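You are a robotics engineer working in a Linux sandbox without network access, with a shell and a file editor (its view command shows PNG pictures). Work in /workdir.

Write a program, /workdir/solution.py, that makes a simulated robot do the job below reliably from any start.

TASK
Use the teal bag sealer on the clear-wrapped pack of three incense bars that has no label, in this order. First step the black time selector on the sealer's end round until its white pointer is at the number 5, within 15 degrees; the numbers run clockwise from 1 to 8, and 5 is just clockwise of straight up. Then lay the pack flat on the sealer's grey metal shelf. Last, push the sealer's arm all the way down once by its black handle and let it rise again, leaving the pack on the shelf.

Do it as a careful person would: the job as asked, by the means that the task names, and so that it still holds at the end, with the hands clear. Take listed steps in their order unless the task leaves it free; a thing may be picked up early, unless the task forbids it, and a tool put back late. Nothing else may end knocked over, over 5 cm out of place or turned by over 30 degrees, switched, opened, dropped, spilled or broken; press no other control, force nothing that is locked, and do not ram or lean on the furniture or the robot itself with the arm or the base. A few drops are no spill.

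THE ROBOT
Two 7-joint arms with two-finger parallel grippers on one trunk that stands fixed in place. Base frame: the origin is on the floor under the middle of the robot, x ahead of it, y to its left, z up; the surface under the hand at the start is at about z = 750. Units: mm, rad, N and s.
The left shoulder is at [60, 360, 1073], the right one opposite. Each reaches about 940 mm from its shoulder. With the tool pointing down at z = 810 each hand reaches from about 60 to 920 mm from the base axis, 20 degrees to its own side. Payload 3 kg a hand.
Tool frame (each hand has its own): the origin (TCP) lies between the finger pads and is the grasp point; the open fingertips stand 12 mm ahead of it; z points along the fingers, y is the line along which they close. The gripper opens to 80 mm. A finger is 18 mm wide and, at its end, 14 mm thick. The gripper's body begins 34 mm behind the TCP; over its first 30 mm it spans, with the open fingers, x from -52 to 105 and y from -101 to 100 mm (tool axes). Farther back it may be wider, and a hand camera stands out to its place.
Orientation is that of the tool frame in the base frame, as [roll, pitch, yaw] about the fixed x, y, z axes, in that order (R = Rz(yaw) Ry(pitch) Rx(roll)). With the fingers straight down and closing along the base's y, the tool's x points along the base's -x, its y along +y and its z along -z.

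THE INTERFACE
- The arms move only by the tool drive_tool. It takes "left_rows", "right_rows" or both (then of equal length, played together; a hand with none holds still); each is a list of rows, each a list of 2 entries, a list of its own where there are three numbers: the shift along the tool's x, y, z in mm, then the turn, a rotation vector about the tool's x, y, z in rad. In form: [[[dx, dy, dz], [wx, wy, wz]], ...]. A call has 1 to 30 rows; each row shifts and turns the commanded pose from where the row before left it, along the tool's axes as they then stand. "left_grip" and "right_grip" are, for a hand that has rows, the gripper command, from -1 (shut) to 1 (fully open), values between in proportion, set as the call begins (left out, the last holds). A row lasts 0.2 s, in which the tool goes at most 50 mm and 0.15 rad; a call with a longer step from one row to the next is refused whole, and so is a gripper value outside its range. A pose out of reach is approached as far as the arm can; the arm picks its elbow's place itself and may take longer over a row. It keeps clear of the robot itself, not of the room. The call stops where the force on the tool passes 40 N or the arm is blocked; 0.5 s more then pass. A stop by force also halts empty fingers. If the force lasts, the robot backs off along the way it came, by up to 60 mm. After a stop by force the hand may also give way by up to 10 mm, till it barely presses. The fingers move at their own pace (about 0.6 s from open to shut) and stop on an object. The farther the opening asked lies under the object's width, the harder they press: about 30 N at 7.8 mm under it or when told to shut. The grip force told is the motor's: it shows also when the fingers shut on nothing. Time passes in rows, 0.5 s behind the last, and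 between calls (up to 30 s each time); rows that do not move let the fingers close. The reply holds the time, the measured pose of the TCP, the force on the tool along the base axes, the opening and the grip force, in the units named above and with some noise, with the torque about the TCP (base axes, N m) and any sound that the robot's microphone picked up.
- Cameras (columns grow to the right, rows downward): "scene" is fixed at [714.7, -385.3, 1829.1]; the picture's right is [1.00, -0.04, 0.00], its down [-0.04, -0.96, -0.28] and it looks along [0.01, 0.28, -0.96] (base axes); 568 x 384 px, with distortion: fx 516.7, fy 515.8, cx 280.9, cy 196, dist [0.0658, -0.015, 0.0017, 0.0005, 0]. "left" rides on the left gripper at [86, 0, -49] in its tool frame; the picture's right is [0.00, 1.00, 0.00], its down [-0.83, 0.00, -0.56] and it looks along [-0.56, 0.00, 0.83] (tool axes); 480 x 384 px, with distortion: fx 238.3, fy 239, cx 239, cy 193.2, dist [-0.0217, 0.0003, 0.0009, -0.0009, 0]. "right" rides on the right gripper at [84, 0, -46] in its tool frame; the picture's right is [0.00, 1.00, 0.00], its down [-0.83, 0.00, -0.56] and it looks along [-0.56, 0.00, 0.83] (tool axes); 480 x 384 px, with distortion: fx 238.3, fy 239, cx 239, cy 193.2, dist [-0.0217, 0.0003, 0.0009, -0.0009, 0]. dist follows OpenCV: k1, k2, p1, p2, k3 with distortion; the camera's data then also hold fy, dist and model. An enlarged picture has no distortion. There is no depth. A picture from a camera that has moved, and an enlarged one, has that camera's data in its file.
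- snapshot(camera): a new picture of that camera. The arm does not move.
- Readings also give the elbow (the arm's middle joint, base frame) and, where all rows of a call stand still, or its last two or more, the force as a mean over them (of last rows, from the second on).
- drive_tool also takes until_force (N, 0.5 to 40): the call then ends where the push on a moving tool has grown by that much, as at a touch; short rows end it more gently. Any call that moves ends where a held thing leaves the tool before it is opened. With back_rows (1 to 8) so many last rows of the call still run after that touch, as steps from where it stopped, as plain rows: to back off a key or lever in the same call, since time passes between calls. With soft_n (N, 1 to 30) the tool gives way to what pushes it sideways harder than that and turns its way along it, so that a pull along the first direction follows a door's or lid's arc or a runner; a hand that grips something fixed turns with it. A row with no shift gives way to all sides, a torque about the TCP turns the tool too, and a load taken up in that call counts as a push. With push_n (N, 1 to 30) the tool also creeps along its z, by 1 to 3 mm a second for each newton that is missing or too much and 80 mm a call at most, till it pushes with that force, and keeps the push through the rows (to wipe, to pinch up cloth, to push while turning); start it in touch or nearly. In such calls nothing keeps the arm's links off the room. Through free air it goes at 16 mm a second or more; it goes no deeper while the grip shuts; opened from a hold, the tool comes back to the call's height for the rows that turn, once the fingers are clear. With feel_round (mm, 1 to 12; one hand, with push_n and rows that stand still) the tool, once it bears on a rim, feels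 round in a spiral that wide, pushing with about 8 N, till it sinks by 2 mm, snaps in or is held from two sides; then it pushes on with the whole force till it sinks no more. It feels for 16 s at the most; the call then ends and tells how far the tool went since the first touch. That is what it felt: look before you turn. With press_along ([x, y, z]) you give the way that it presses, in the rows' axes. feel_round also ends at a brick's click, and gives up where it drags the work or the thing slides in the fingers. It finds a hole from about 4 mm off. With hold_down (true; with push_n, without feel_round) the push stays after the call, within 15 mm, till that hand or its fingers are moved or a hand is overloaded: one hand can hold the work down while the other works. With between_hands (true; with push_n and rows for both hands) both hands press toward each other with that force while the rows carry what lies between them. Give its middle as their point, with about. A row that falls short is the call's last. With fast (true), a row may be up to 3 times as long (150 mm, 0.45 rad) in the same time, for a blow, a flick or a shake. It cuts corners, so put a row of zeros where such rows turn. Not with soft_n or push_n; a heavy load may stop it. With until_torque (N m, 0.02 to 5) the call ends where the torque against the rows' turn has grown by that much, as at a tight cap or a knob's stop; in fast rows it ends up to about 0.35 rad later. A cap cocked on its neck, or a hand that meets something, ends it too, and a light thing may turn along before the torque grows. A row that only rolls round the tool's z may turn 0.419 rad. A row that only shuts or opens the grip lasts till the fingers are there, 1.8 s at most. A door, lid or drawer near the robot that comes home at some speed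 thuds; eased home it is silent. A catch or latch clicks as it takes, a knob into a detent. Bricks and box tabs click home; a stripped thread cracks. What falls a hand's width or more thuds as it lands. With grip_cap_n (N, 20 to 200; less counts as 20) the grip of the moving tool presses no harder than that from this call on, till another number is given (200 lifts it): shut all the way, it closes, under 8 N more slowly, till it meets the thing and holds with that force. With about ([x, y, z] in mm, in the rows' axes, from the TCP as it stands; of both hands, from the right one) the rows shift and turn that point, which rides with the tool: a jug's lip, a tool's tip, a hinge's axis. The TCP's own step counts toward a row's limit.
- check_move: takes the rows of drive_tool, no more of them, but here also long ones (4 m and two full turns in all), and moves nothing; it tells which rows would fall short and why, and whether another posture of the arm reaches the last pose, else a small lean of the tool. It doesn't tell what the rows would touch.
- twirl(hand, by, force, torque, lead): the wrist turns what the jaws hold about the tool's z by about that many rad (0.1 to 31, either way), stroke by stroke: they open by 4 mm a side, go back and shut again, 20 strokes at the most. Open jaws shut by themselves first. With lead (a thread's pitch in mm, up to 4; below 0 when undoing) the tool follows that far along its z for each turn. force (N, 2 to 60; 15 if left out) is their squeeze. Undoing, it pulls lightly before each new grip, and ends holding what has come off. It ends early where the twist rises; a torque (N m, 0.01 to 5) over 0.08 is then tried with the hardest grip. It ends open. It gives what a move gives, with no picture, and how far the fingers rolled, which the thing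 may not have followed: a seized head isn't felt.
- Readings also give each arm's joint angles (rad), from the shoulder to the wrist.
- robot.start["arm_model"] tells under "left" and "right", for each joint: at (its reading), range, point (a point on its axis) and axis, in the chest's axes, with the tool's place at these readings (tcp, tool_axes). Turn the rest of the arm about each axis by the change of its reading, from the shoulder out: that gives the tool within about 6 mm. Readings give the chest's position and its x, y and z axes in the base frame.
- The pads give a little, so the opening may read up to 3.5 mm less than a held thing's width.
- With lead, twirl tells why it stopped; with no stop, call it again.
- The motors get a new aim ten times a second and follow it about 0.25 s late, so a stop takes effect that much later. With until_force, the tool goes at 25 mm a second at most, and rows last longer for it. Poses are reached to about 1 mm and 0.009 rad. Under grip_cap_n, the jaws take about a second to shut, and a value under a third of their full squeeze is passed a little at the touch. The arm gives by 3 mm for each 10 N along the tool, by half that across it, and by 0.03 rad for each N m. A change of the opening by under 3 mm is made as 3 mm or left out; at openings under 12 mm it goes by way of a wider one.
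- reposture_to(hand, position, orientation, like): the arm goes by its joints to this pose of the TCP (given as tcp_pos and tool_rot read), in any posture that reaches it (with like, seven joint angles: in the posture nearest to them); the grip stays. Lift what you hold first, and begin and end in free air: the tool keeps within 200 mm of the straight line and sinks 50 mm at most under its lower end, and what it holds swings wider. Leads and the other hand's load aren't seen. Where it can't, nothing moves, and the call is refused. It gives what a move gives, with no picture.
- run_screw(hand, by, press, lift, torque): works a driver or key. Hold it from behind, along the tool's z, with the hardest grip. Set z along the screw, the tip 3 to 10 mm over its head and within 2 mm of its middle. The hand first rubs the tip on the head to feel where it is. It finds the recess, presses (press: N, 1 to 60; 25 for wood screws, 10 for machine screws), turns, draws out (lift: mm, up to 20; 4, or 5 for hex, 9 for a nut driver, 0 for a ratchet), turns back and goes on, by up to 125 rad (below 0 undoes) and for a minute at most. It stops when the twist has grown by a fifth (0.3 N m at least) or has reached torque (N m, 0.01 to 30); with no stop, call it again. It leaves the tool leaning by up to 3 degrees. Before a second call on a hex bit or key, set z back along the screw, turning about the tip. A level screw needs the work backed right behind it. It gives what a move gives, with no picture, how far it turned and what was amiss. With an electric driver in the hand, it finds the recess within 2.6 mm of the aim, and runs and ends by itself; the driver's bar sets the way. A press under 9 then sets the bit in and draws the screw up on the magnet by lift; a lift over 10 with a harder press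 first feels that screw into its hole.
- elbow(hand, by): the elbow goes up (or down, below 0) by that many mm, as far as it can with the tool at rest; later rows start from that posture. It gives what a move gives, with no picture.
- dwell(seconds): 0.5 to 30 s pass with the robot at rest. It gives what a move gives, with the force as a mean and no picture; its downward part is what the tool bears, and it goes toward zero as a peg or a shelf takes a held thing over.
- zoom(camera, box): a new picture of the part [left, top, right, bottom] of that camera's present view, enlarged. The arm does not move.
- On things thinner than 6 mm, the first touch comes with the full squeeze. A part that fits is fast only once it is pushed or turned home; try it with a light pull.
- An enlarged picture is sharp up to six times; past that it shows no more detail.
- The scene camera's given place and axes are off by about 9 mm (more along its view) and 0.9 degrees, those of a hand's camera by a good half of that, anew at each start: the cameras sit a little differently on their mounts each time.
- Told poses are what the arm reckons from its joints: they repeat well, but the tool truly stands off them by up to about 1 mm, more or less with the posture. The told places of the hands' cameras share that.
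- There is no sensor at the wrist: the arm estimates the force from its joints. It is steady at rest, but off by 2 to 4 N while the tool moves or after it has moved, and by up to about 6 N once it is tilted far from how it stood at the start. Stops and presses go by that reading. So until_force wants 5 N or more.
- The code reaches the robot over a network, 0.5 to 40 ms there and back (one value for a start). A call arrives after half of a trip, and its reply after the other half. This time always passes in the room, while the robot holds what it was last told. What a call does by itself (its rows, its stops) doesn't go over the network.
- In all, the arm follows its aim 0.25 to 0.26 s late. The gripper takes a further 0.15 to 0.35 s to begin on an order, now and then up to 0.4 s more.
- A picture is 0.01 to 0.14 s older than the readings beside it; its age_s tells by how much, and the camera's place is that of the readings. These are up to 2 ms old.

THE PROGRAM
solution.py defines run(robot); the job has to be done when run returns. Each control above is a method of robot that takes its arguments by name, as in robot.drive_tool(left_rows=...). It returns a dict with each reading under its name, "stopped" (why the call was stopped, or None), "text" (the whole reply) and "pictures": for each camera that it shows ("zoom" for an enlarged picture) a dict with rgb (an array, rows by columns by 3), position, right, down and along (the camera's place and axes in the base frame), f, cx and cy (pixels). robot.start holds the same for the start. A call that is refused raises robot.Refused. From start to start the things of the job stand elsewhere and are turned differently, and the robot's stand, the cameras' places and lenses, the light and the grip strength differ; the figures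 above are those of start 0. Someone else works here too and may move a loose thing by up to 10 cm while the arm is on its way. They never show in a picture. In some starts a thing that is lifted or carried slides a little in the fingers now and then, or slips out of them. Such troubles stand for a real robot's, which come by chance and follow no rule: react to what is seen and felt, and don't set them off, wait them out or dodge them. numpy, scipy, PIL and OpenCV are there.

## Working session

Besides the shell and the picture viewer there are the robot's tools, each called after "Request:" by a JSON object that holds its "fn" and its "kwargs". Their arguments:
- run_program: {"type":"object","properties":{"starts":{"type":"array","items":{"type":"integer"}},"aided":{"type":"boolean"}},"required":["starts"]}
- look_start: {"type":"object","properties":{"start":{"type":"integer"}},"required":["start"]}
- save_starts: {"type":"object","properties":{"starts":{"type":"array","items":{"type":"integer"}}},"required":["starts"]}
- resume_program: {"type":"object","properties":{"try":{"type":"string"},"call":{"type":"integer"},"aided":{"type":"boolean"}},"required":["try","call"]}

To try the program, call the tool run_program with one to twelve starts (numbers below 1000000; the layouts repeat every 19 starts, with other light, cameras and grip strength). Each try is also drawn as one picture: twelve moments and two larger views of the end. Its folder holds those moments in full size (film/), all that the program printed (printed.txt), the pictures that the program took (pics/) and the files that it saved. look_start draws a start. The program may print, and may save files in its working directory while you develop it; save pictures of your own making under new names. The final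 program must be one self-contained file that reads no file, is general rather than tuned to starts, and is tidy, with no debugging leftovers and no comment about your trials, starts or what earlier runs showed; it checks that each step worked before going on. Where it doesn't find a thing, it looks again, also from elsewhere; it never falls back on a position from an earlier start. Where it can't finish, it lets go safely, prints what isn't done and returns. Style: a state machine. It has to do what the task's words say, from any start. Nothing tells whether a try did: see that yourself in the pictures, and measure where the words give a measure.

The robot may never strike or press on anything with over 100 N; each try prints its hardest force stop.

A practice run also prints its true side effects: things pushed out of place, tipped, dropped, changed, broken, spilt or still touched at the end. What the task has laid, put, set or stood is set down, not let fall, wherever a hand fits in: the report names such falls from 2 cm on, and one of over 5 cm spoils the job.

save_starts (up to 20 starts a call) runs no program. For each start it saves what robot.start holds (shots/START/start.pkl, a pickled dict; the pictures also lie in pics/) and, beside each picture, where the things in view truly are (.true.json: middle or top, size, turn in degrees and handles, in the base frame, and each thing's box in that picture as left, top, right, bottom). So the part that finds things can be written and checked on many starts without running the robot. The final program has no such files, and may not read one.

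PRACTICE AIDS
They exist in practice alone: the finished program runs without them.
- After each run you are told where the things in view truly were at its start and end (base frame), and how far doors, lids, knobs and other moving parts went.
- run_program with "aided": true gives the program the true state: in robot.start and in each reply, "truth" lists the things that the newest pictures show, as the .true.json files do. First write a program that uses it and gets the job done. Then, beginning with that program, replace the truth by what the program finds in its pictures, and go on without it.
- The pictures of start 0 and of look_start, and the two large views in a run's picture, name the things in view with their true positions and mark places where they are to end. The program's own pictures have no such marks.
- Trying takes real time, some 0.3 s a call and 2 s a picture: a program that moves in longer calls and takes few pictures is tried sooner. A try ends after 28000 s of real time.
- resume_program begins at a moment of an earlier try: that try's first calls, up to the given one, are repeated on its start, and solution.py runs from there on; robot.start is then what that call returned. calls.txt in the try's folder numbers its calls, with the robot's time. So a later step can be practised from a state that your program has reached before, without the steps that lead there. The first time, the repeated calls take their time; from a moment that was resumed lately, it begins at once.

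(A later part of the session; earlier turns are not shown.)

View /workdir/dev/h0.png

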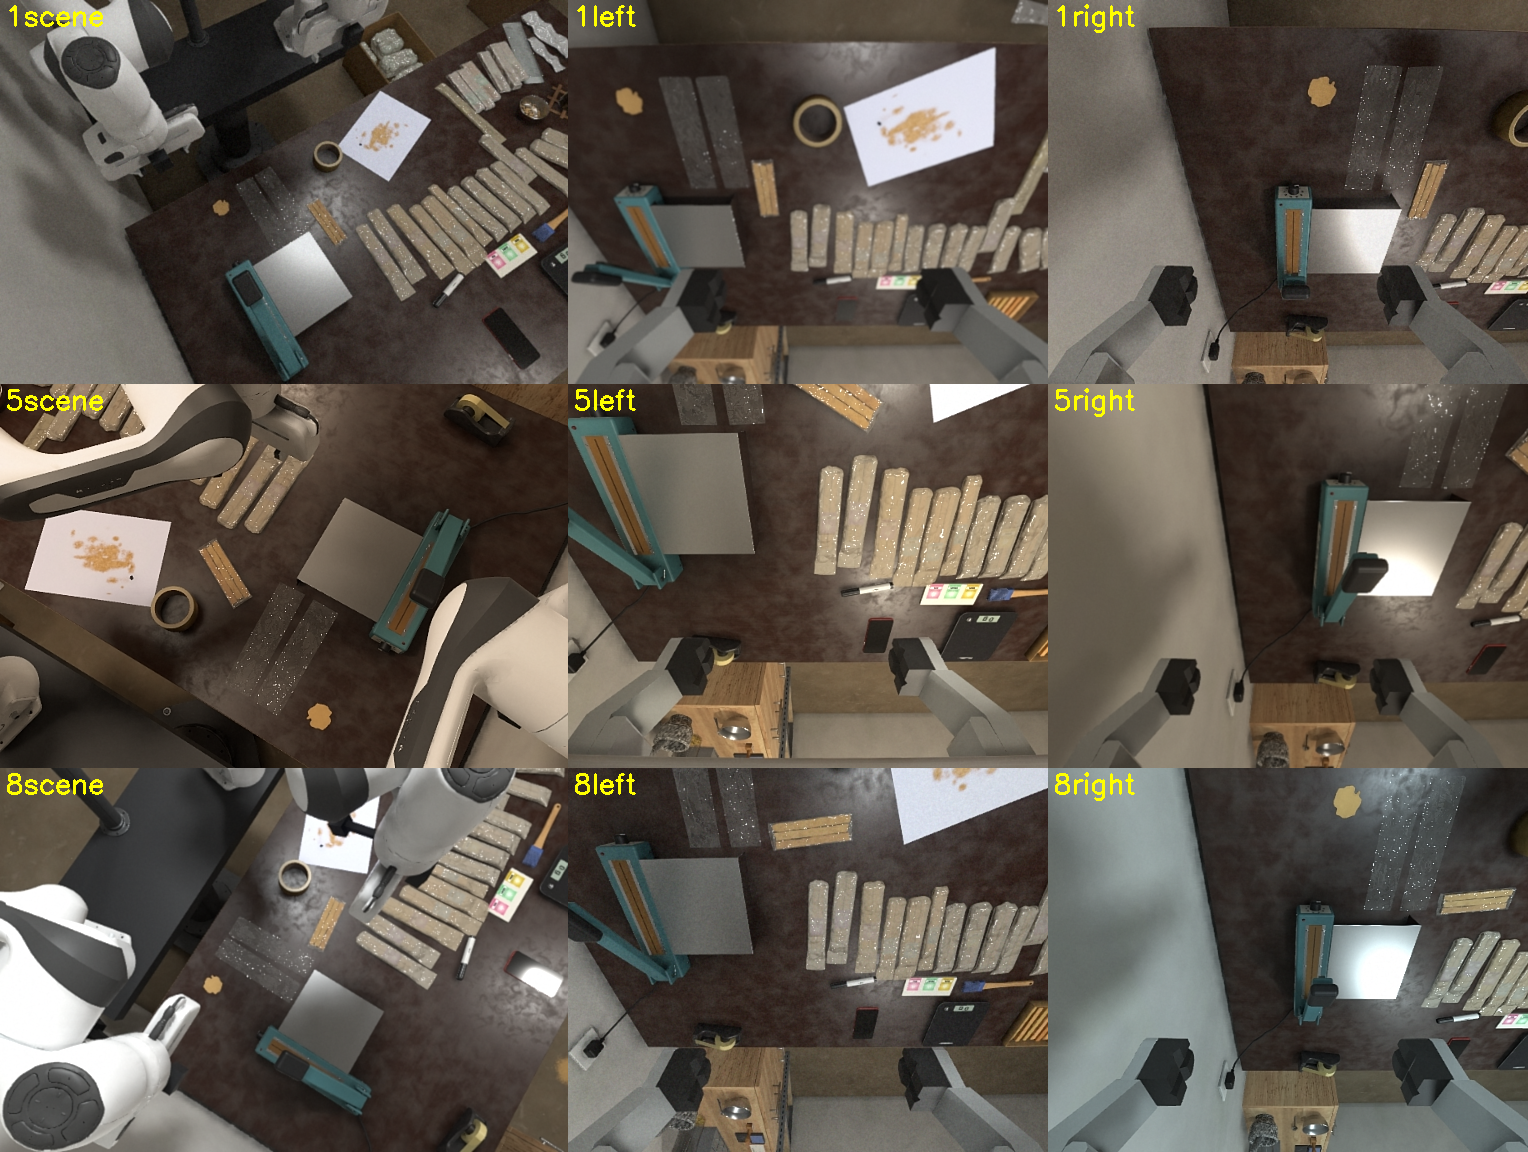

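View /workdir/dev/h1.png

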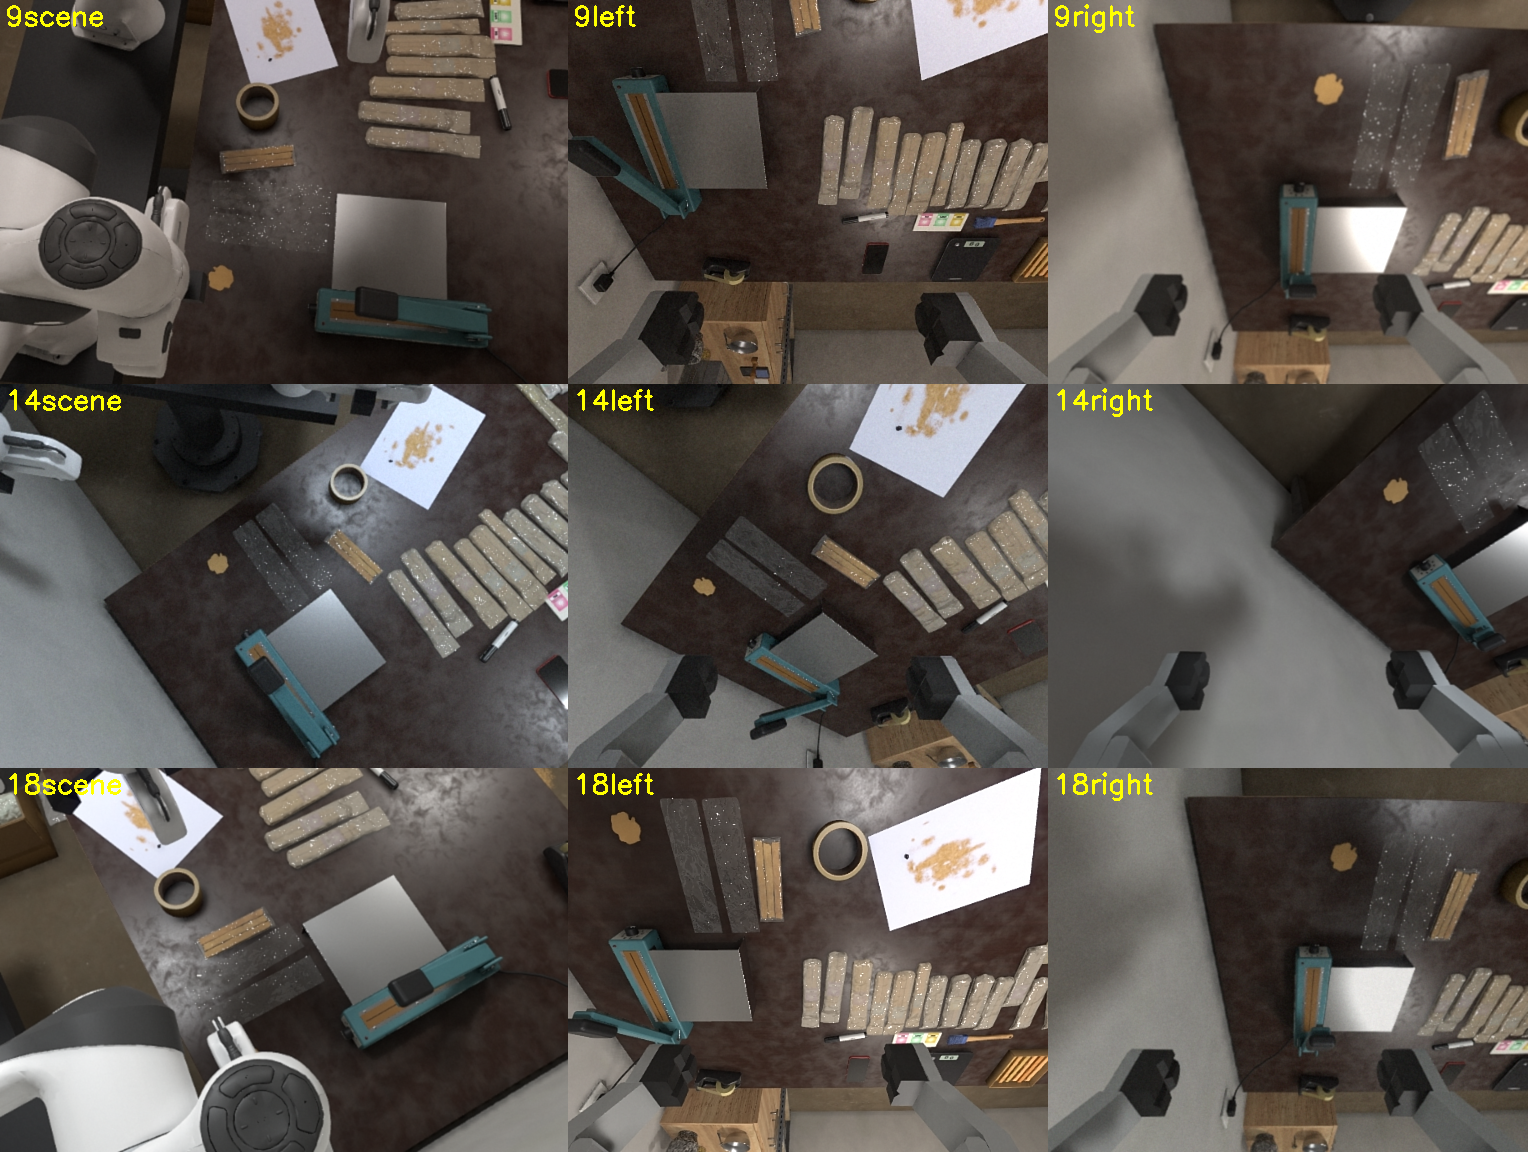

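```bash
cd /workdir; cat > dev/geo.py <<'EOF'
import numpy as np, cv2, json, pickle
from scipy.spatial.transform import Rotation as Rot
def K_of(p):
    return np.array([[p['f'],0,p['cx']],[0,p.get('fy',p['f']),p['cy']],[0,0,1.]])
def D_of(p): return np.array(p.get('dist',[0,0,0,0,0]),float)
def R_of(p): return np.array([p['right'],p['down'],p['along']],float)
def proj(p,P):
    P=np.atleast_2d(np.asarray(P,float)); c=(P-np.array(p['position']))@R_of(p).T
    uv,_=cv2.projectPoints(c,np.zeros(3),np.zeros(3),K_of(p),D_of(p)); return uv.reshape(-1,2)
def ray(p,uv):
    uv=np.atleast_2d(np.asarray(uv,float)); n=cv2.undistortPoints(uv.reshape(-1,1,2),K_of(p),D_of(p)).reshape(-1,2)
    return np.c_[n,np.ones(len(n))]@R_of(p)
def onz(p,uv,z):
    d=ray(p,uv); o=np.array(p['position']); return o+d*((z-o[2])/d[:,2])[:,None]
def load(path):
    p=json.load(open(path[:-4]+'.json')); p['rgb']=cv2.imread(path)[:,:,::-1].copy(); return p
def start(s): return pickle.load(open(f'/workdir/shots/{s}/start.pkl','rb'))
def truth(s):
    T={}
    for c in ['scene','left','right']:
        for t in json.load(open(f'/workdir/shots/{s}/pics/000_{c}.true.json'))['things']: T[t['name']]=t
    return T
EOF
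cd dev; python3 -c "
from geo import *
np.set_printoptions(precision=0,suppress=True)
p=start(0)['pictures']['right']
print(onz(p,[[159,83],[175,200],[190,290],[480,90]],750))
p=start(18)['pictures']['right']
print(onz(p,[[138,30],[188,318],[480,33]],750))
p=start(0)['pictures']['scene']
print(onz(p,[[293,191],[400,187],[412,281],[297,285]],812))
print(onz(p,[[287,289],[288,330],[457,322]],815))
for s in (0,14):
  m=start(s)['arm_model']
  for h in m: print(h,m[h]['range'])
"
```

```text
[[ 455. -545.  750.]
 [ 745. -556.  750.]
 [1149. -562.  750.]
 [ 462.  117.  750.]]
[[ 451. -609.  750.]
 [1416. -635.  750.]
 [ 449.   15.  750.]]
[[ 753.  -82.  812.]
 [ 972.  -83.  812.]
 [ 974. -275.  812.]
 [ 751. -274.  812.]]
[[ 731. -281.  815.]
 [ 729. -357.  815.]
 [1049. -354.  815.]]
left [[-2.86234, 2.86234], [-1.72788, 1.72788], [-2.86234, 2.86234], [0.10472, 3.03687], [-2.86234, 2.86234], [-0.57596, 3.12414], [-3.64774, 2.07694]]
right [[-2.86234, 2.86234], [-1.72788, 1.72788], [-2.86234, 2.86234], [0.10472, 3.03687], [-2.86234, 2.86234], [-0.57596, 3.12414], [-3.64774, 2.07694]]
left [[-2.86234, 2.86234], [-1.72788, 1.72788], [-2.86234, 2.86234], [0.10472, 3.03687], [-2.86234, 2.86234], [-0.57596, 3.12414], [-3.64774, 2.07694]]
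right [[-2.86234, 2.86234], [-1.72788, 1.72788], [-2.86234, 2.86234], [0.10472, 3.03687], [-2.86234, 2.86234], [-0.57596, 3.12414], [-3.64774, 2.07694]]
```

```bash
cd /workdir; cat > dev/xlib.py <<'EOF'
import numpy as np, cv2, pickle
from scipy.spatial.transform import Rotation as Rot
np.set_printoptions(precision=2,suppress=True)
class X:
    def __init__(s,robot):
        s.r=robot; s.last=robot.start; s.n=0
    def pose(s,h):
        return np.array(s.last[h+'_tcp_pos'],float), Rot.from_euler('xyz',s.last[h+'_tool_rot']).as_matrix()
    def rows(s,h,P,R,mm=45,rad=0.13,frm=None):
        p0,R0=frm or s.pose(h)
        w=Rot.from_matrix(R0.T@R).as_rotvec()
        n=max(1,int(np.ceil(max(np.linalg.norm(P-p0)/mm,np.linalg.norm(w)/rad))))
        out=[]
        for i in range(n):
            Ri=R0@Rot.from_rotvec(w*i/n).as_matrix()
            out.append([(Ri.T@((P-p0)/n)).tolist(),(w/n).tolist()])
        return out
    def drive(s,h,rows,grip=None,**kw):
        a={h+'_rows':rows}
        if grip is not None: a[h+'_grip']=grip
        s.last=s.r.drive_tool(**a,**kw); return s.last
    def move(s,h,P,R,grip=None,mm=45,rad=0.13,**kw):
        P=np.array(P,float)
        rows=s.rows(h,P,R,mm,rad)
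        for i in range(0,len(rows),30):
            s.drive(h,rows[i:i+30],grip,**kw)
            if s.last['stopped']: break
        s.say(h,P,R)
        return s.last
    def say(s,h,P=None,R=None):
        p,Rm=s.pose(h);L=s.last
        print(f"t={L['time']} {h} at",p,'err',None if P is None else p-P,None if R is None else np.round(Rot.from_matrix(Rm@R.T).as_rotvec(),3).tolist(),'F',L[h+'_wrist_force'],'T',L[h+'_torque'],'w',L[h+'_gripper_width'],L[h+'_finger_force'],'elbow',L[h+'_elbow'],'q',L[h+'_joint angles'],'stop',L['stopped'],[ (k,L[k]) for k in L if 'sound' in k or 'hear' in k])
    def snap(s,c):
        return s.r.snapshot(camera=c)['pictures'][c]
    def zoom(s,c,box):
        return s.r.zoom(camera=c,box=[int(b) for b in box])['pictures']['zoom']
def frame(z,x):
    z=np.array(z,float);z/=np.linalg.norm(z);x=np.array(x,float);x=x-z*(x@z);x/=np.linalg.norm(x)
    return np.c_[x,np.cross(z,x),z]
def pitched(p,yaw=0):
    p=np.radians(p)
    return Rot.from_euler('z',yaw,degrees=True).as_matrix()@frame([np.cos(p),0,-np.sin(p)],[-np.sin(p),0,-np.cos(p)])
def proj(p,P):
    P=np.atleast_2d(np.asarray(P,float)); c=(P-np.array(p['position']))@np.array([p['right'],p['down'],p['along']]).T
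    K=np.array([[p['f'],0,p['cx']],[0,p.get('fy',p['f']),p['cy']],[0,0,1.]])
    uv,_=cv2.projectPoints(c,np.zeros(3),np.zeros(3),K,np.array(p.get('dist',[0]*5),float)); return uv.reshape(-1,2)
def zoom_at(x,c,P,w):
    p=x.snap(c); u,v=proj(p,P)[0]; H,W=p['rgb'].shape[:2]; h=w*H/W
    u=np.clip(u,w/2,W-w/2);v=np.clip(v,h/2,H-h/2)
    return x.zoom(c,[u-w/2,v-h/2,u+w/2,v+h/2])
EOF
cat > dev/x1.py <<'EOF'
def run(robot):
    x=X(robot)
    D=np.array([750,-310,783.])
    r=x.move('right',[700,-310,1080],pitched(80))
    print(r['text']); print(r.keys(), r['pictures'].keys())
    z=zoom_at(x,'right',[880,-260,820],240)
    print({k:v for k,v in z.items() if k!='rgb'},z['rgb'].shape)
    x.move('right',D+[-80,0,90],pitched(65))
    zoom_at(x,'right',D,120)
    x.move('right',D+[-60,0,30],pitched(65))
    zoom_at(x,'right',D,160)
    x.move('left',[640,20,1000],pitched(90))
    x.move('left',[690,-40,930],frame([0,-0.8,-0.6],[0,0.6,-0.8]) @ Rot.from_euler('z',0).as_matrix())
    zoom_at(x,'left',D+[-40,0,60],240)
    zoom_at(x,'left',D+[0,0,0],80)
    zoom_at(x,'left',[900,-310,900],300)
    zoom_at(x,'scene',D,140)
EOF
cat dev/xlib.py dev/x1.py > solution.py
```

```text
(no output)
```

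Request:
{"fn": "run_program", "kwargs": {"starts": [0], "aided": true}}

```text
start 0: the program ran to its end; ended at 9 s after 19 calls; force stops 0; side effects: sealer arm was not taken as far as it goes; picture: runs/003_start0/film.png
truly, at the start (base frame, mm): sealer time dial middle [742.0, -310.0, 783.0], turned to 38.6 degrees (shut 0.0, open 270.0); unlabelled incense pack middle [743.0, 15.0, 756.0], turned 84.0 degrees; sealer shelf top [885.0, -205.0, 812.0], turned -90.0 degrees; sealer arm middle [904.0, -310.0, 917.0], turned to -0.0 degrees (shut 0.0, open 30.0); packing tape roll middle [587.0, 129.0, 774.0], turned -90.0 degrees
truly, at the end (base frame, mm): sealer time dial middle [742.0, -310.0, 783.0], turned to 38.6 degrees (shut 0.0, open 270.0); unlabelled incense pack middle [743.0, 15.0, 756.0], turned 84.0 degrees; sealer shelf top [885.0, -205.0, 812.0], turned -90.0 degrees; sealer arm middle [904.0, -310.0, 917.0], turned to -0.0 degrees (shut 0.0, open 30.0); new cellophane bag middle [638.0, -155.0, 750.0]; new cellophane bag middle [638.0, -75.0, 750.0]; impulse bag sealer middle [910.0, -213.0, 797.0], turned -90.0 degrees; packing tape roll middle [587.0, 129.0, 774.0], turned -90.0 degrees; pino incense bar middle [930.0, 75.0, 756.0], turned -91.0 degrees; pino incense bar middle [929.0, 90.0, 756.0], turned -91.0 degrees; pino incense bar middle [910.0, 135.0, 756.0], turned -92.0 degrees; pino label slip middle [947.0, 82.0, 762.0], its own corners [[924.0, 98.0, 762.0], [923.0, 66.0, 762.0], [971.0, 66.0, 762.0], [972.0, 98.0, 762.0]], 100% lying open; pino incense bar middle [909.0, 151.0, 756.0], turned -92.0 degrees; pino label slip middle [927.0, 142.0, 763.0], its own corners [[904.0, 160.0, 763.0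], [903.0, 126.0, 763.0], [951.0, 124.0, 763.0], [952.0, 158.0, 763.0]], 100% lying open; dusty pino bag middle [963.0, 82.0, 757.0]; dusty pino bag middle [942.0, 142.0, 757.0]
truly, parts that move: sealer time dial turns from 0 (shut) to 270 (open) degrees: 38.6 at the start, 38.6 to 38.6 on the way, 38.6 at the end; sealer arm turns from 0 (shut) to 30 (open) degrees: -0 at the start, -0 to -0 on the way, -0 at the end
, -0.1, 1.8] T [0.04, 0.04, 0.16] w 80.0 0.1 elbow [199.9, -350.0, 1368.0] q [0.059, 0.19, 0.023, 1.847, -0.026, 0.937, 0.093] stop None []
time: 1.9
left_tcp_pos: [590.4, 64.9, 1196.9]
left_tool_rot: [-3.141, 0.0, 3.141]
left_wrist_force: [-0.4, -0.1, 0.1]
left_torque: [0.0, -0.01, 0.01]
left_gripper_width: 80.0
left_finger_force: 0.1
left_joint angles: [0.424, 0.147, 0.093, 1.56, -0.014, 1.435, 0.517]
left_elbow: [173.0, 301.1, 1374.0]
right_tcp_pos: [700.0, -310.0, 1079.9]
right_tool_rot: [-3.138, 0.169, -3.138]
right_wrist_force: [-0.6, -0.1, 1.8]
right_torque: [0.04, 0.04, 0.16]
right_gripper_width: 80.0
right_finger_force: 0.1
right_joint angles: [0.059, 0.19, 0.023, 1.847, -0.026, 0.937, 0.093]
right_elbow: [199.9, -350.0, 1368.0]
right joints allow a turn about the tool's z of: [1.92, -3.84]
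chest position: [-0.5, -0.1, 1073.2]
chest axes: [[1.0, 0.0, 0.0003], [0.0, 1.0, 0.0], [-0.0003, 0.0, 1.0]]
dict_keys(['stopped', 'text', 'time', 'left_tcp_pos', 'left_tool_rot', 'left_wrist_force', 'left_torque', 'left_gripper_width', 'left_finger_force', 'left_joint angles', 'left_elbow', 'right_tcp_pos', 'right_tool_rot', 'right_wrist_force', 'right_torque', 'right_gripper_width', 'right_finger_force', 'right_joint angles', 'right_elbow', "right joints allow a turn about the tool's z of", 'chest position', 'chest axes', 'truth', 'pictures']) dict_keys([])
{'position': array([ 609.2, -310.9, 1113.1]), 'right': array([-0.,  1., -0.]), 'down': array([0.72, 0.  , 0.69]), 'along': array([ 0.69,  0.  , -0.72]), 'f': 470.9, 'cx': 178.9, 'cy': 202.8, 'age_s': 0.049} (384, 480, 3)
t=3.5 right at [ 671.2 -309.5  873. ] err [1.2 0.5 0. ] [-0.0, -0.009, 0.0] F [0.0, -0.2, 1.6] T [-0.05, 0.02, 0.26] w 80.0 0.1 elbow [260.0, -338.0, 1329.9] q [0.145, 0.41, -0.079, 2.272, -0.154, 0.019, 0.232] stop None []
t=4.4 right at [ 689.6 -309.5  813. ] err [-0.4  0.5  0. ] [-0.0, 0.0, 0.0] F [-1.0, 0.6, 2.9] T [-0.07, 0.04, 0.28] w 80.0 0.1 elbow [303.2, -331.9, 1289.0] q [0.14, 0.593, -0.077, 2.164, -0.145, -0.051, 0.232] stop None []
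t=5.9 left at [ 640.5   19.4 1000.4] err [ 0.5 -0.6  0.4] [-0.001, 0.0, -0.001] F [-1.5, 1.2, 1.0] T [0.13, 0.02, 0.01] w 80.0 0.2 elbow [246.0, 262.1, 1323.0] q [0.447, 0.445, 0.099, 1.637, -0.049, 1.063, 0.559] stop None []
t=9.4 left at [690.  -38.5 929.5] err [ 0.   1.5 -0.5] [0.004, -0.004, 0.001] F [-0.5, 1.8, -1.0] T [-0.05, -0.17, 0.07] w 80.0 0.1 elbow [353.0, 385.9, 1214.0] q [-0.323, 0.969, 0.976, 1.695, 0.284, 0.476, -1.553] stop None []
```

```bash
cd /workdir; ls runs/003_start0 runs/003_start0/pics; cat runs/003_start0/calls.txt | cut -c1-200; cat > dev/mont.py <<'EOF'
import sys,cv2,numpy as np,os
out=sys.argv[1];cols=int(sys.argv[2]);ims=[]
for f in sys.argv[3:]:
    im=cv2.imread(f); c=np.zeros((384,480,3),np.uint8)
    k=min(480/im.shape[1],384/im.shape[0]); im=cv2.resize(im,None,fx=k,fy=k,interpolation=cv2.INTER_AREA)[:384,:480]
    c[:im.shape[0],:im.shape[1]]=im
    cv2.putText(c,'/'.join(f.split('/')[-3::2]),(4,14),0,0.45,(0,255,255),1);ims.append(c)
while len(ims)%cols: ims.append(np.zeros_like(ims[0]))
cv2.imwrite(out,np.vstack([np.hstack(ims[i:i+cols]) for i in range(0,len(ims),cols)]))
EOF
python3 dev/mont.py dev/m.png 4 $(ls runs/003_start0/pics/*.png | tail -n 14 | grep -v scene | head -12)
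```

```text
runs/003_start0:
calls.txt
film
film.png
pics
printed.txt
solution.py

runs/003_start0/pics:
000_left.json
000_left.png
000_right.json
000_right.png
000_scene.json
000_scene.png
002_right.json
002_right.png
003_zoom.json
003_zoom.png
005_right.json
005_right.png
006_zoom.json
006_zoom.png
008_right.json
008_right.png
009_zoom.json
009_zoom.png
013_left.json
013_left.png
014_zoom.json
014_zoom.png
015_left.json
015_left.png
016_zoom.json
016_zoom.png
017_left.json
017_left.png
018_zoom.json
018_zoom.png
019_scene.json
019_scene.png
020_zoom.json
020_zoom.png
1 1.9 s drive_tool
2 1.9 s snapshot
3 1.9 s zoom
4 3.5 s drive_tool
5 3.5 s snapshot
6 3.5 s zoom
7 4.4 s drive_tool
8 4.4 s snapshot
9 4.4 s zoom
10 5.9 s drive_tool
11 9.4 s drive_tool
12 9.4 s snapshot
13 9.4 s zoom
14 9.4 s snapshot
15 9.4 s zoom
16 9.4 s snapshot
17 9.4 s zoom
18 9.4 s snapshot
19 9.5 s zoom
```

View /workdir/dev/m.png

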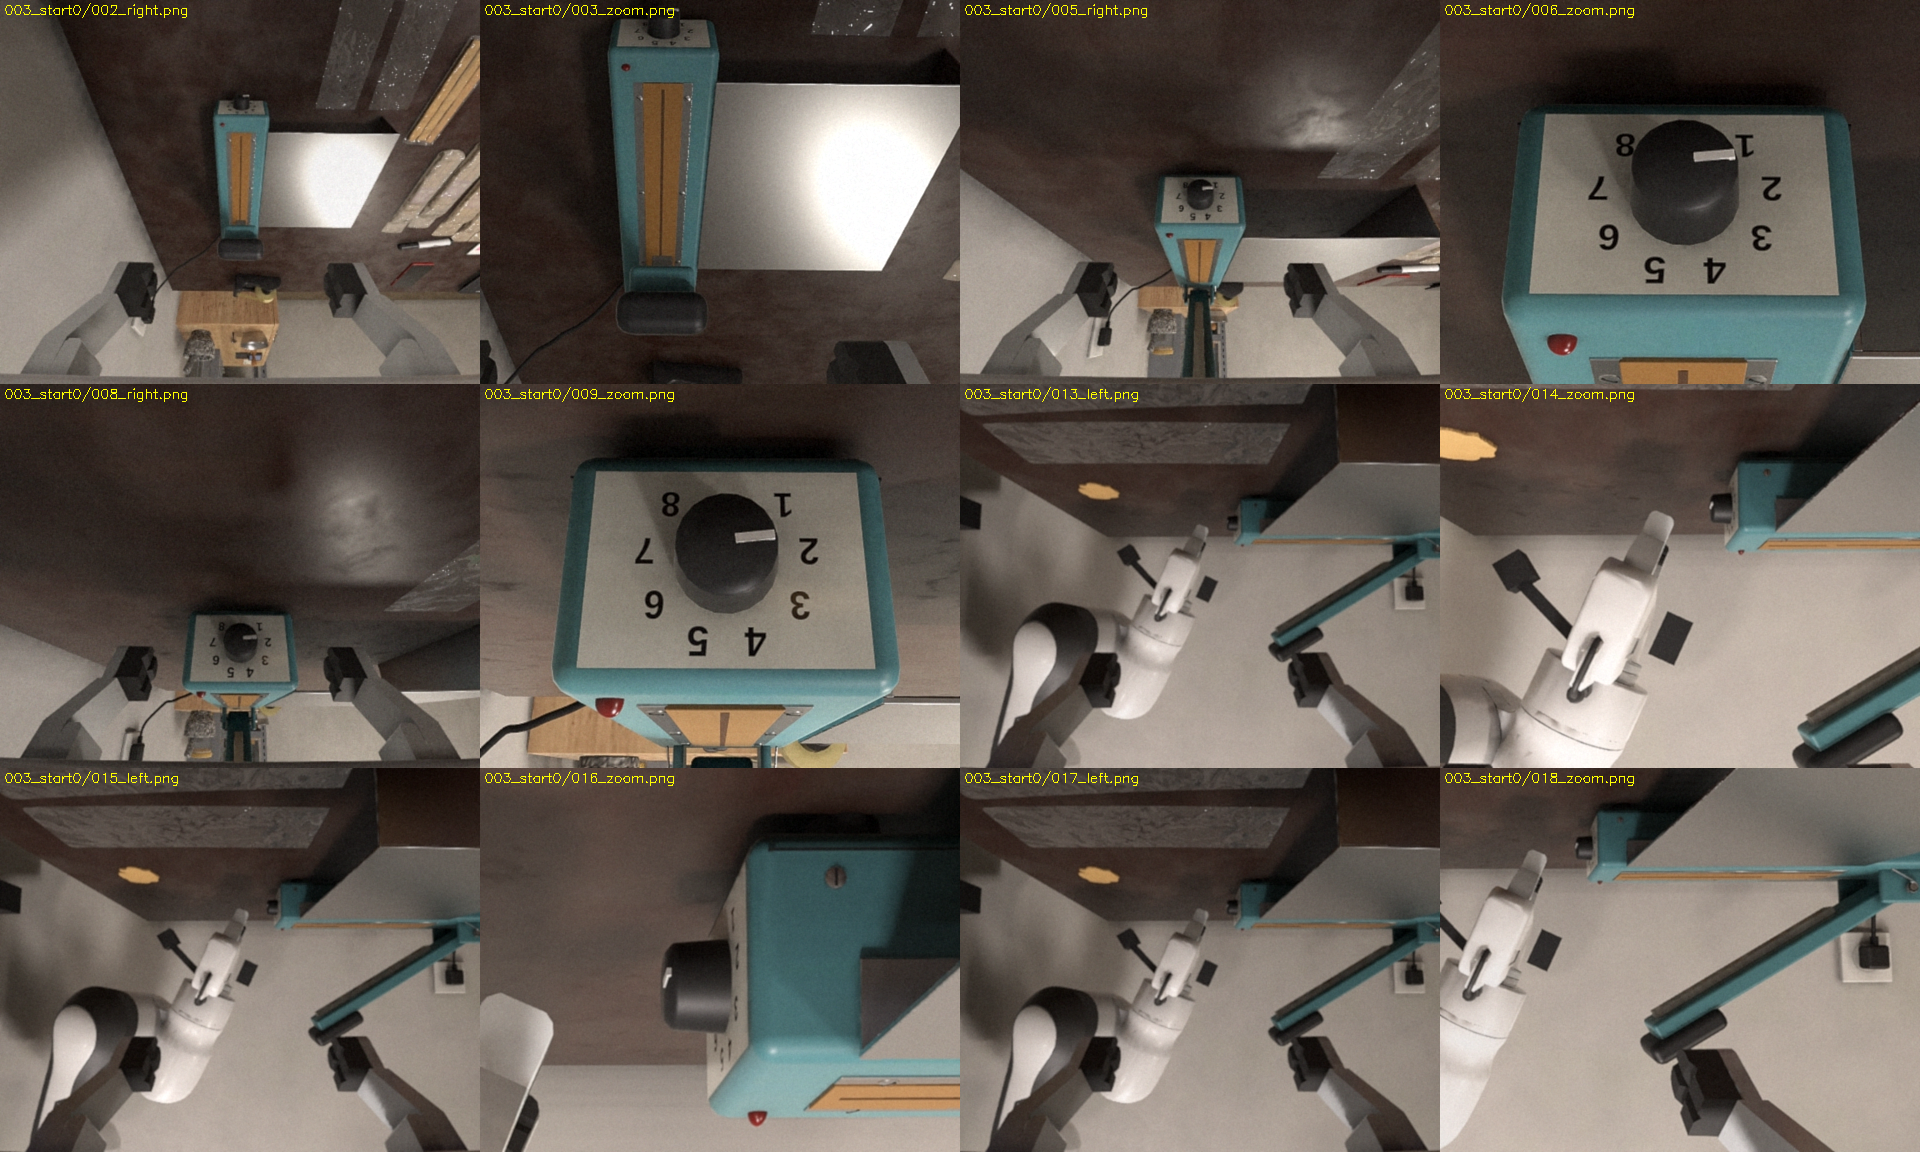

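```bash
cd /workdir/dev; cat > m1.py <<'EOF'
from geo import *
np.set_printoptions(precision=1,suppress=True)
def rect(p,O,ex,ey,w,h,s):
    u,v=np.meshgrid(np.arange(w),np.arange(h))
    P=np.array(O)+(u[...,None]-w/2)/s*np.array(ex)+(v[...,None]-h/2)/s*np.array(ey)
    uv=proj(p,P.reshape(-1,3)).reshape(h,w,2).astype(np.float32)
    return cv2.remap(p['rgb'],uv[...,0],uv[...,1],cv2.INTER_CUBIC)[:,:,::-1].copy()
def grid(im,s,step,ox=0,oy=0):
    h,w=im.shape[:2];o=im.copy()
    for k in range(-1000,1000,step):
        x=int(w/2+k*s);y=int(h/2+k*s)
        if 0<=x<w: cv2.line(o,(x,0),(x,h),(0,255,0),1);cv2.putText(im,str(k+ox),(x+1,10),0,0.35,(0,255,255));cv2.putText(o,str(k+ox),(x+1,10),0,0.35,(0,255,255))
        if 0<=y<h: cv2.line(o,(0,y),(w,y),(0,255,0),1);cv2.putText(im,str(k+oy),(0,y-1),0,0.35,(0,255,255));cv2.putText(o,str(k+oy),(0,y-1),0,0.35,(0,255,255))
    return cv2.addWeighted(im,0.75,o,0.25,0)
if __name__=='__main__':
    d='../runs/003_start0/pics/'
    a=np.radians(65);ez=np.array([np.cos(a),0,-np.sin(a)]);ex=np.array([-np.sin(a),0,-np.cos(a)])
    T=np.array([689.6,-309.5,813])
    A=grid(rect(load(d+'014_zoom.png'),T-80*ez,-ex,ez,700,700,2.5),2.5,20,0,-80)
    B=grid(rect(load(d+'009_zoom.png'),[750,-310,783],[0,-1,0],[0,0,-1],700,700,7),7,10)
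    C=grid(rect(load(d+'018_zoom.png'),[900,-310,883],[1,0,0],[0,0,-1],700,700,1.8),1.8,20,900,-883)
    E=grid(rect(load(d+'016_zoom.png'),[750,-310,783],[1,0,0],[0,0,-1],700,700,7),7,10)
    cv2.imwrite('m.png',np.vstack([np.hstack([A,B]),np.hstack([C,E])]))
EOF
python3 m1.py
```

```text
(no output)
```

View /workdir/dev/m.png

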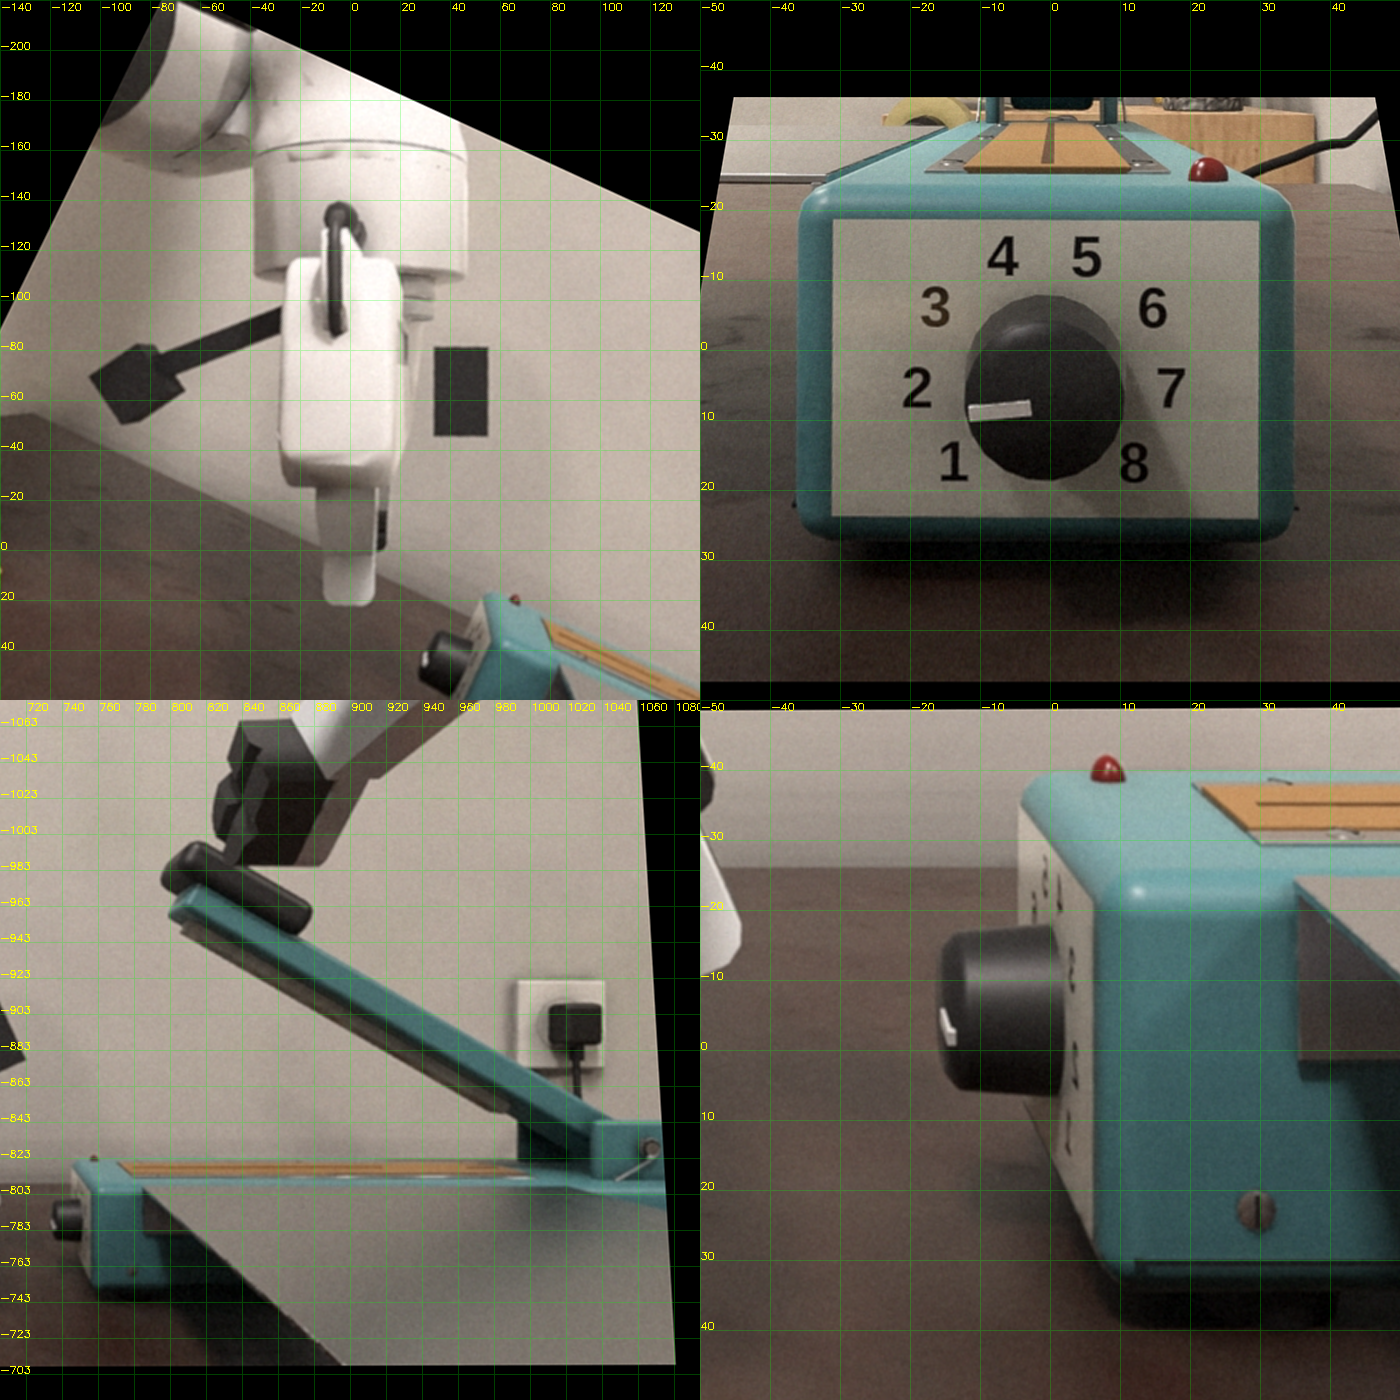

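```bash
cd /workdir; cat > dev/x2.py <<'EOF'
def tr(x,name):
    for t in x.last.get('truth',[]) if isinstance(x.last.get('truth'),list) else x.last['truth']['things']:
        if t['name']==name: return t
def run(robot):
    x=X(robot)
    print(type(robot.start['truth']), str(robot.start['truth'])[:300])
    T={t['name']:t for t in (robot.start['truth'] if isinstance(robot.start['truth'],list) else robot.start['truth']['things'])}
    D=np.array(T['sealer time dial']['pivot']); ax=np.array(T['sealer time dial']['axis']); yaw=np.degrees(np.arctan2(ax[1],ax[0]))
    S=Rot.from_euler('z',yaw,degrees=True).as_matrix()
    h='right' if D[1]<0 else 'left'
    P=68
    def dial(th,back=0):
        Rx=Rot.from_euler('x',th,degrees=True).as_matrix()
        R=S@Rx@pitched(P)
        return D+S@Rx@np.array([-15,0,3.])-back*R[:,2],R
    x.move(h,D+S@[-80,0,250],S@pitched(80))
    x.move(h,D+S@[-60,0,60],S@pitched(P),grip=0)
    def arc(a,b,**kw):
        n=int(np.ceil(abs(b-a)/4)); rows=[];frm=x.pose(h)
        for i in range(1,n+1):
            to=dial(a+(b-a)*i/n); rows+=x.rows(h,*to,frm=frm); frm=to
        x.drive(h,rows+[[[0,0,0],[0,0,0]]]*2,**kw); x.say(h,*to)
    x.move(h,*dial(0,25)); x.move(h,*dial(0),mm=10); x.move(h,*dial(0),mm=10)
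    zoom_at(x,h,D,240)
    th=0
    for k in range(3):
        arc(th,-22)
        x.drive(h,[[[0,0,0],[0,0,0]]]*3,grip=-1); x.say(h,*dial(-22)); print(x.last['text'][-300:])
        zoom_at(x,h,D,240)
        for a,b in ((-22,-10),(-10,4),(4,17)):
            arc(a,b)
            print([l for l in x.last['text'].split('\n') if not l.startswith(('left','right','chest','time'))])
        zoom_at(x,h,D,240); print(tr(x,'sealer time dial'))
        x.drive(h,[[[0,0,0],[0,0,0]]]*3,grip=-0.1); x.say(h)
        th=17
    arc(th,0)
    x.move(h,*dial(0,60))
    zoom_at(x,h,D,160)
    x.move(h,D+S@[-60,0,280],S@pitched(85),grip=-1)
    piv=D+S@[297,0,46]
    def handle(a,off=0):
        c,s=np.cos(np.radians(a)),np.sin(np.radians(a))
        v=np.array([-252.3*c+(29+off)*s,0,252.3*s+(29+off)*c])
        return piv+S@v+[0,0,12],S@pitched(85)
    x.move(h,handle(30,40)[0],handle(30)[1])
    x.snap(h)
    for off in (25,20,15,10,5):
        x.move(h,*handle(30,off))
        x.snap(h);print(tr(x,'sealer arm'))
    for a in (28,24,20,15,10,6,3,2,1,0,-1,-2):
        x.move(h,*handle(a,5),mm=10)
        x.last=robot.dwell(seconds=0.5); x.say(h)
        x.snap(h);print(a,tr(x,'sealer arm'))
        print([l for l in x.last['text'].split('\n') if not l.startswith(('left','right','chest','time'))])
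        if x.last[h+'_wrist_force'][2]>32: break
    for a in (10,20,30):
        x.move(h,*handle(a,5),mm=15)
    x.move(h,*handle(30,50))
EOF
sed -i 's/return s.r.snapshot(camera=c)\[.pictures.\]\[c\]/s.last=s.r.snapshot(camera=c); return s.last["pictures"][c]/' dev/xlib.py
cat dev/xlib.py dev/x2.py > solution.py
```

```text
(no output)
```

Request:
{"fn": "run_program", "kwargs": {"starts": [0], "aided": true}}

```text
start 0: the program crashed; ended at 6 s after 7 calls; force stops 0; side effects: sealer arm was not taken as far as it goes; picture: runs/004_start0/film.png
truly, at the start (base frame, mm): sealer time dial middle [742.0, -310.0, 783.0], turned to 38.6 degrees (shut 0.0, open 270.0); unlabelled incense pack middle [743.0, 15.0, 756.0], turned 84.0 degrees; sealer shelf top [885.0, -205.0, 812.0], turned -90.0 degrees; sealer arm middle [904.0, -310.0, 917.0], turned to -0.0 degrees (shut 0.0, open 30.0); packing tape roll middle [587.0, 129.0, 774.0], turned -90.0 degrees
truly, at the end (base frame, mm): sealer time dial middle [742.0, -310.0, 783.0], turned to 38.6 degrees (shut 0.0, open 270.0); unlabelled incense pack middle [743.0, 15.0, 756.0], turned 84.0 degrees; sealer shelf top [885.0, -205.0, 812.0], turned -90.0 degrees; sealer arm middle [904.0, -310.0, 917.0], turned to -0.0 degrees (shut 0.0, open 30.0); impulse bag sealer middle [910.0, -213.0, 797.0], turned -90.0 degrees; new cellophane bag middle [638.0, -155.0, 750.0]; new cellophane bag middle [638.0, -75.0, 750.0]; packing tape roll middle [587.0, 129.0, 774.0], turned -90.0 degrees; pino incense bar middle [930.0, 75.0, 756.0], turned -91.0 degrees; pino incense bar middle [929.0, 90.0, 756.0], turned -91.0 degrees; pino label slip middle [947.0, 82.0, 762.0], its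 own corners [[924.0, 98.0, 762.0], [923.0, 66.0, 762.0], [971.0, 66.0, 762.0], [972.0, 98.0, 762.0]], 100% lying open
truly, parts that move: sealer time dial turns from 0 (shut) to 270 (open) degrees: 38.6 at the start, 38.6 to 38.6 on the way, 38.6 at the end; sealer arm turns from 0 (shut) to 30 (open) degrees: -0 at the start, -0 to -0 on the way, -0 at the end
<class 'list'> [{'name': 'sealer time dial', 'centre': [742.0, -310.0, 783.0], 'handles': [[741.0, -310.0, 783.0]], 'moves': 'turns', 'axis': [1.0, 0.0, 0.0], 'pivot': [750.0, -310.0, 783.0], 'now': 38.6, 'shut_open': [0.0, 270.0]}, {'name': 'unlabelled incense pack', 'centre': [743.0, 15.0, 756.0], 'size': [49.0,
t=1.9 right at [ 669.6 -309.8 1032.8] err [-0.4  0.2 -0.2] [-0.004, 0.008, 0.001] F [-0.6, 0.0, 2.2] T [0.04, 0.03, 0.15] w 80.0 0.1 elbow [187.9, -350.0, 1373.0] q [0.059, 0.148, 0.026, 2.028, -0.031, 0.799, 0.103] stop None []
t=3.4 right at [ 692.4 -309.1  844. ] err [2.4 0.9 1. ] [0.001, -0.009, -0.001] F [-0.2, -0.8, 1.7] T [0.01, 0.01, 0.24] w 40.2 0.0 elbow [285.9, -337.9, 1306.9] q [0.112, 0.515, -0.042, 2.157, -0.11, 0.079, 0.188] stop None []
t=4.3 right at [ 725.1 -310.4  808.2] err [-0.53 -0.4  -0.98] [-0.001, 0.002, -0.001] F [-1.0, 1.3, 2.7] T [-0.2, -0.03, 0.17] w 40.2 0.2 elbow [318.9, -338.1, 1271.0] q [0.093, 0.663, -0.028, 2.002, -0.103, 0.096, 0.175] stop None []
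t=5.5 right at [ 735.6 -310.4  786.5] err [ 0.6 -0.4  0.5] [0.001, -0.0, 0.001] F [-0.1, 0.0, 2.3] T [-0.19, 0.32, 0.16] w 40.2 0.0 elbow [332.0, -337.1, 1252.0] q [0.091, 0.735, -0.028, 1.943, -0.101, 0.082, 0.173] stop None []
t=6.2 right at [ 734.9 -309.7  786.1] err [-0.1  0.3  0.1] [0.001, -0.0, 0.001] F [-0.3, -0.2, 1.6] T [-0.11, 0.27, 0.15] w 40.2 0.0 elbow [332.0, -337.1, 1252.0] q [0.093, 0.735, -0.028, 1.944, -0.101, 0.08, 0.175] stop None []
Traceback (most recent call last):
  File "solution.py", line 77, in run
    arc(th,-22)
    ~~~^^^^^^^^
  File "solution.py", line 69, in arc
    n=int(np.ceil(abs(b-a)/4)); rows=[];frm=x.pose(h)
                                            ~~~~~~^^^
  File "solution.py", line 8, in pose
    return np.array(s.last[h+'_tcp_pos'],float), Rot.from_euler('xyz',s.last[h+'_tool_rot']).as_matrix()
                    ~~~~~~^^^^^^^^^^^^^^
KeyError: 'right_tcp_pos'
```

```bash
cd /workdir; sed -i 's/s.last=s.r.snapshot(camera=c); return s.last\["pictures"\]\[c\]/r=s.r.snapshot(camera=c); s.last=dict(s.last,truth=r.get("truth")); return r["pictures"][c]/' dev/xlib.py
cat dev/xlib.py dev/x2.py > solution.py
```

```text
(no output)
```

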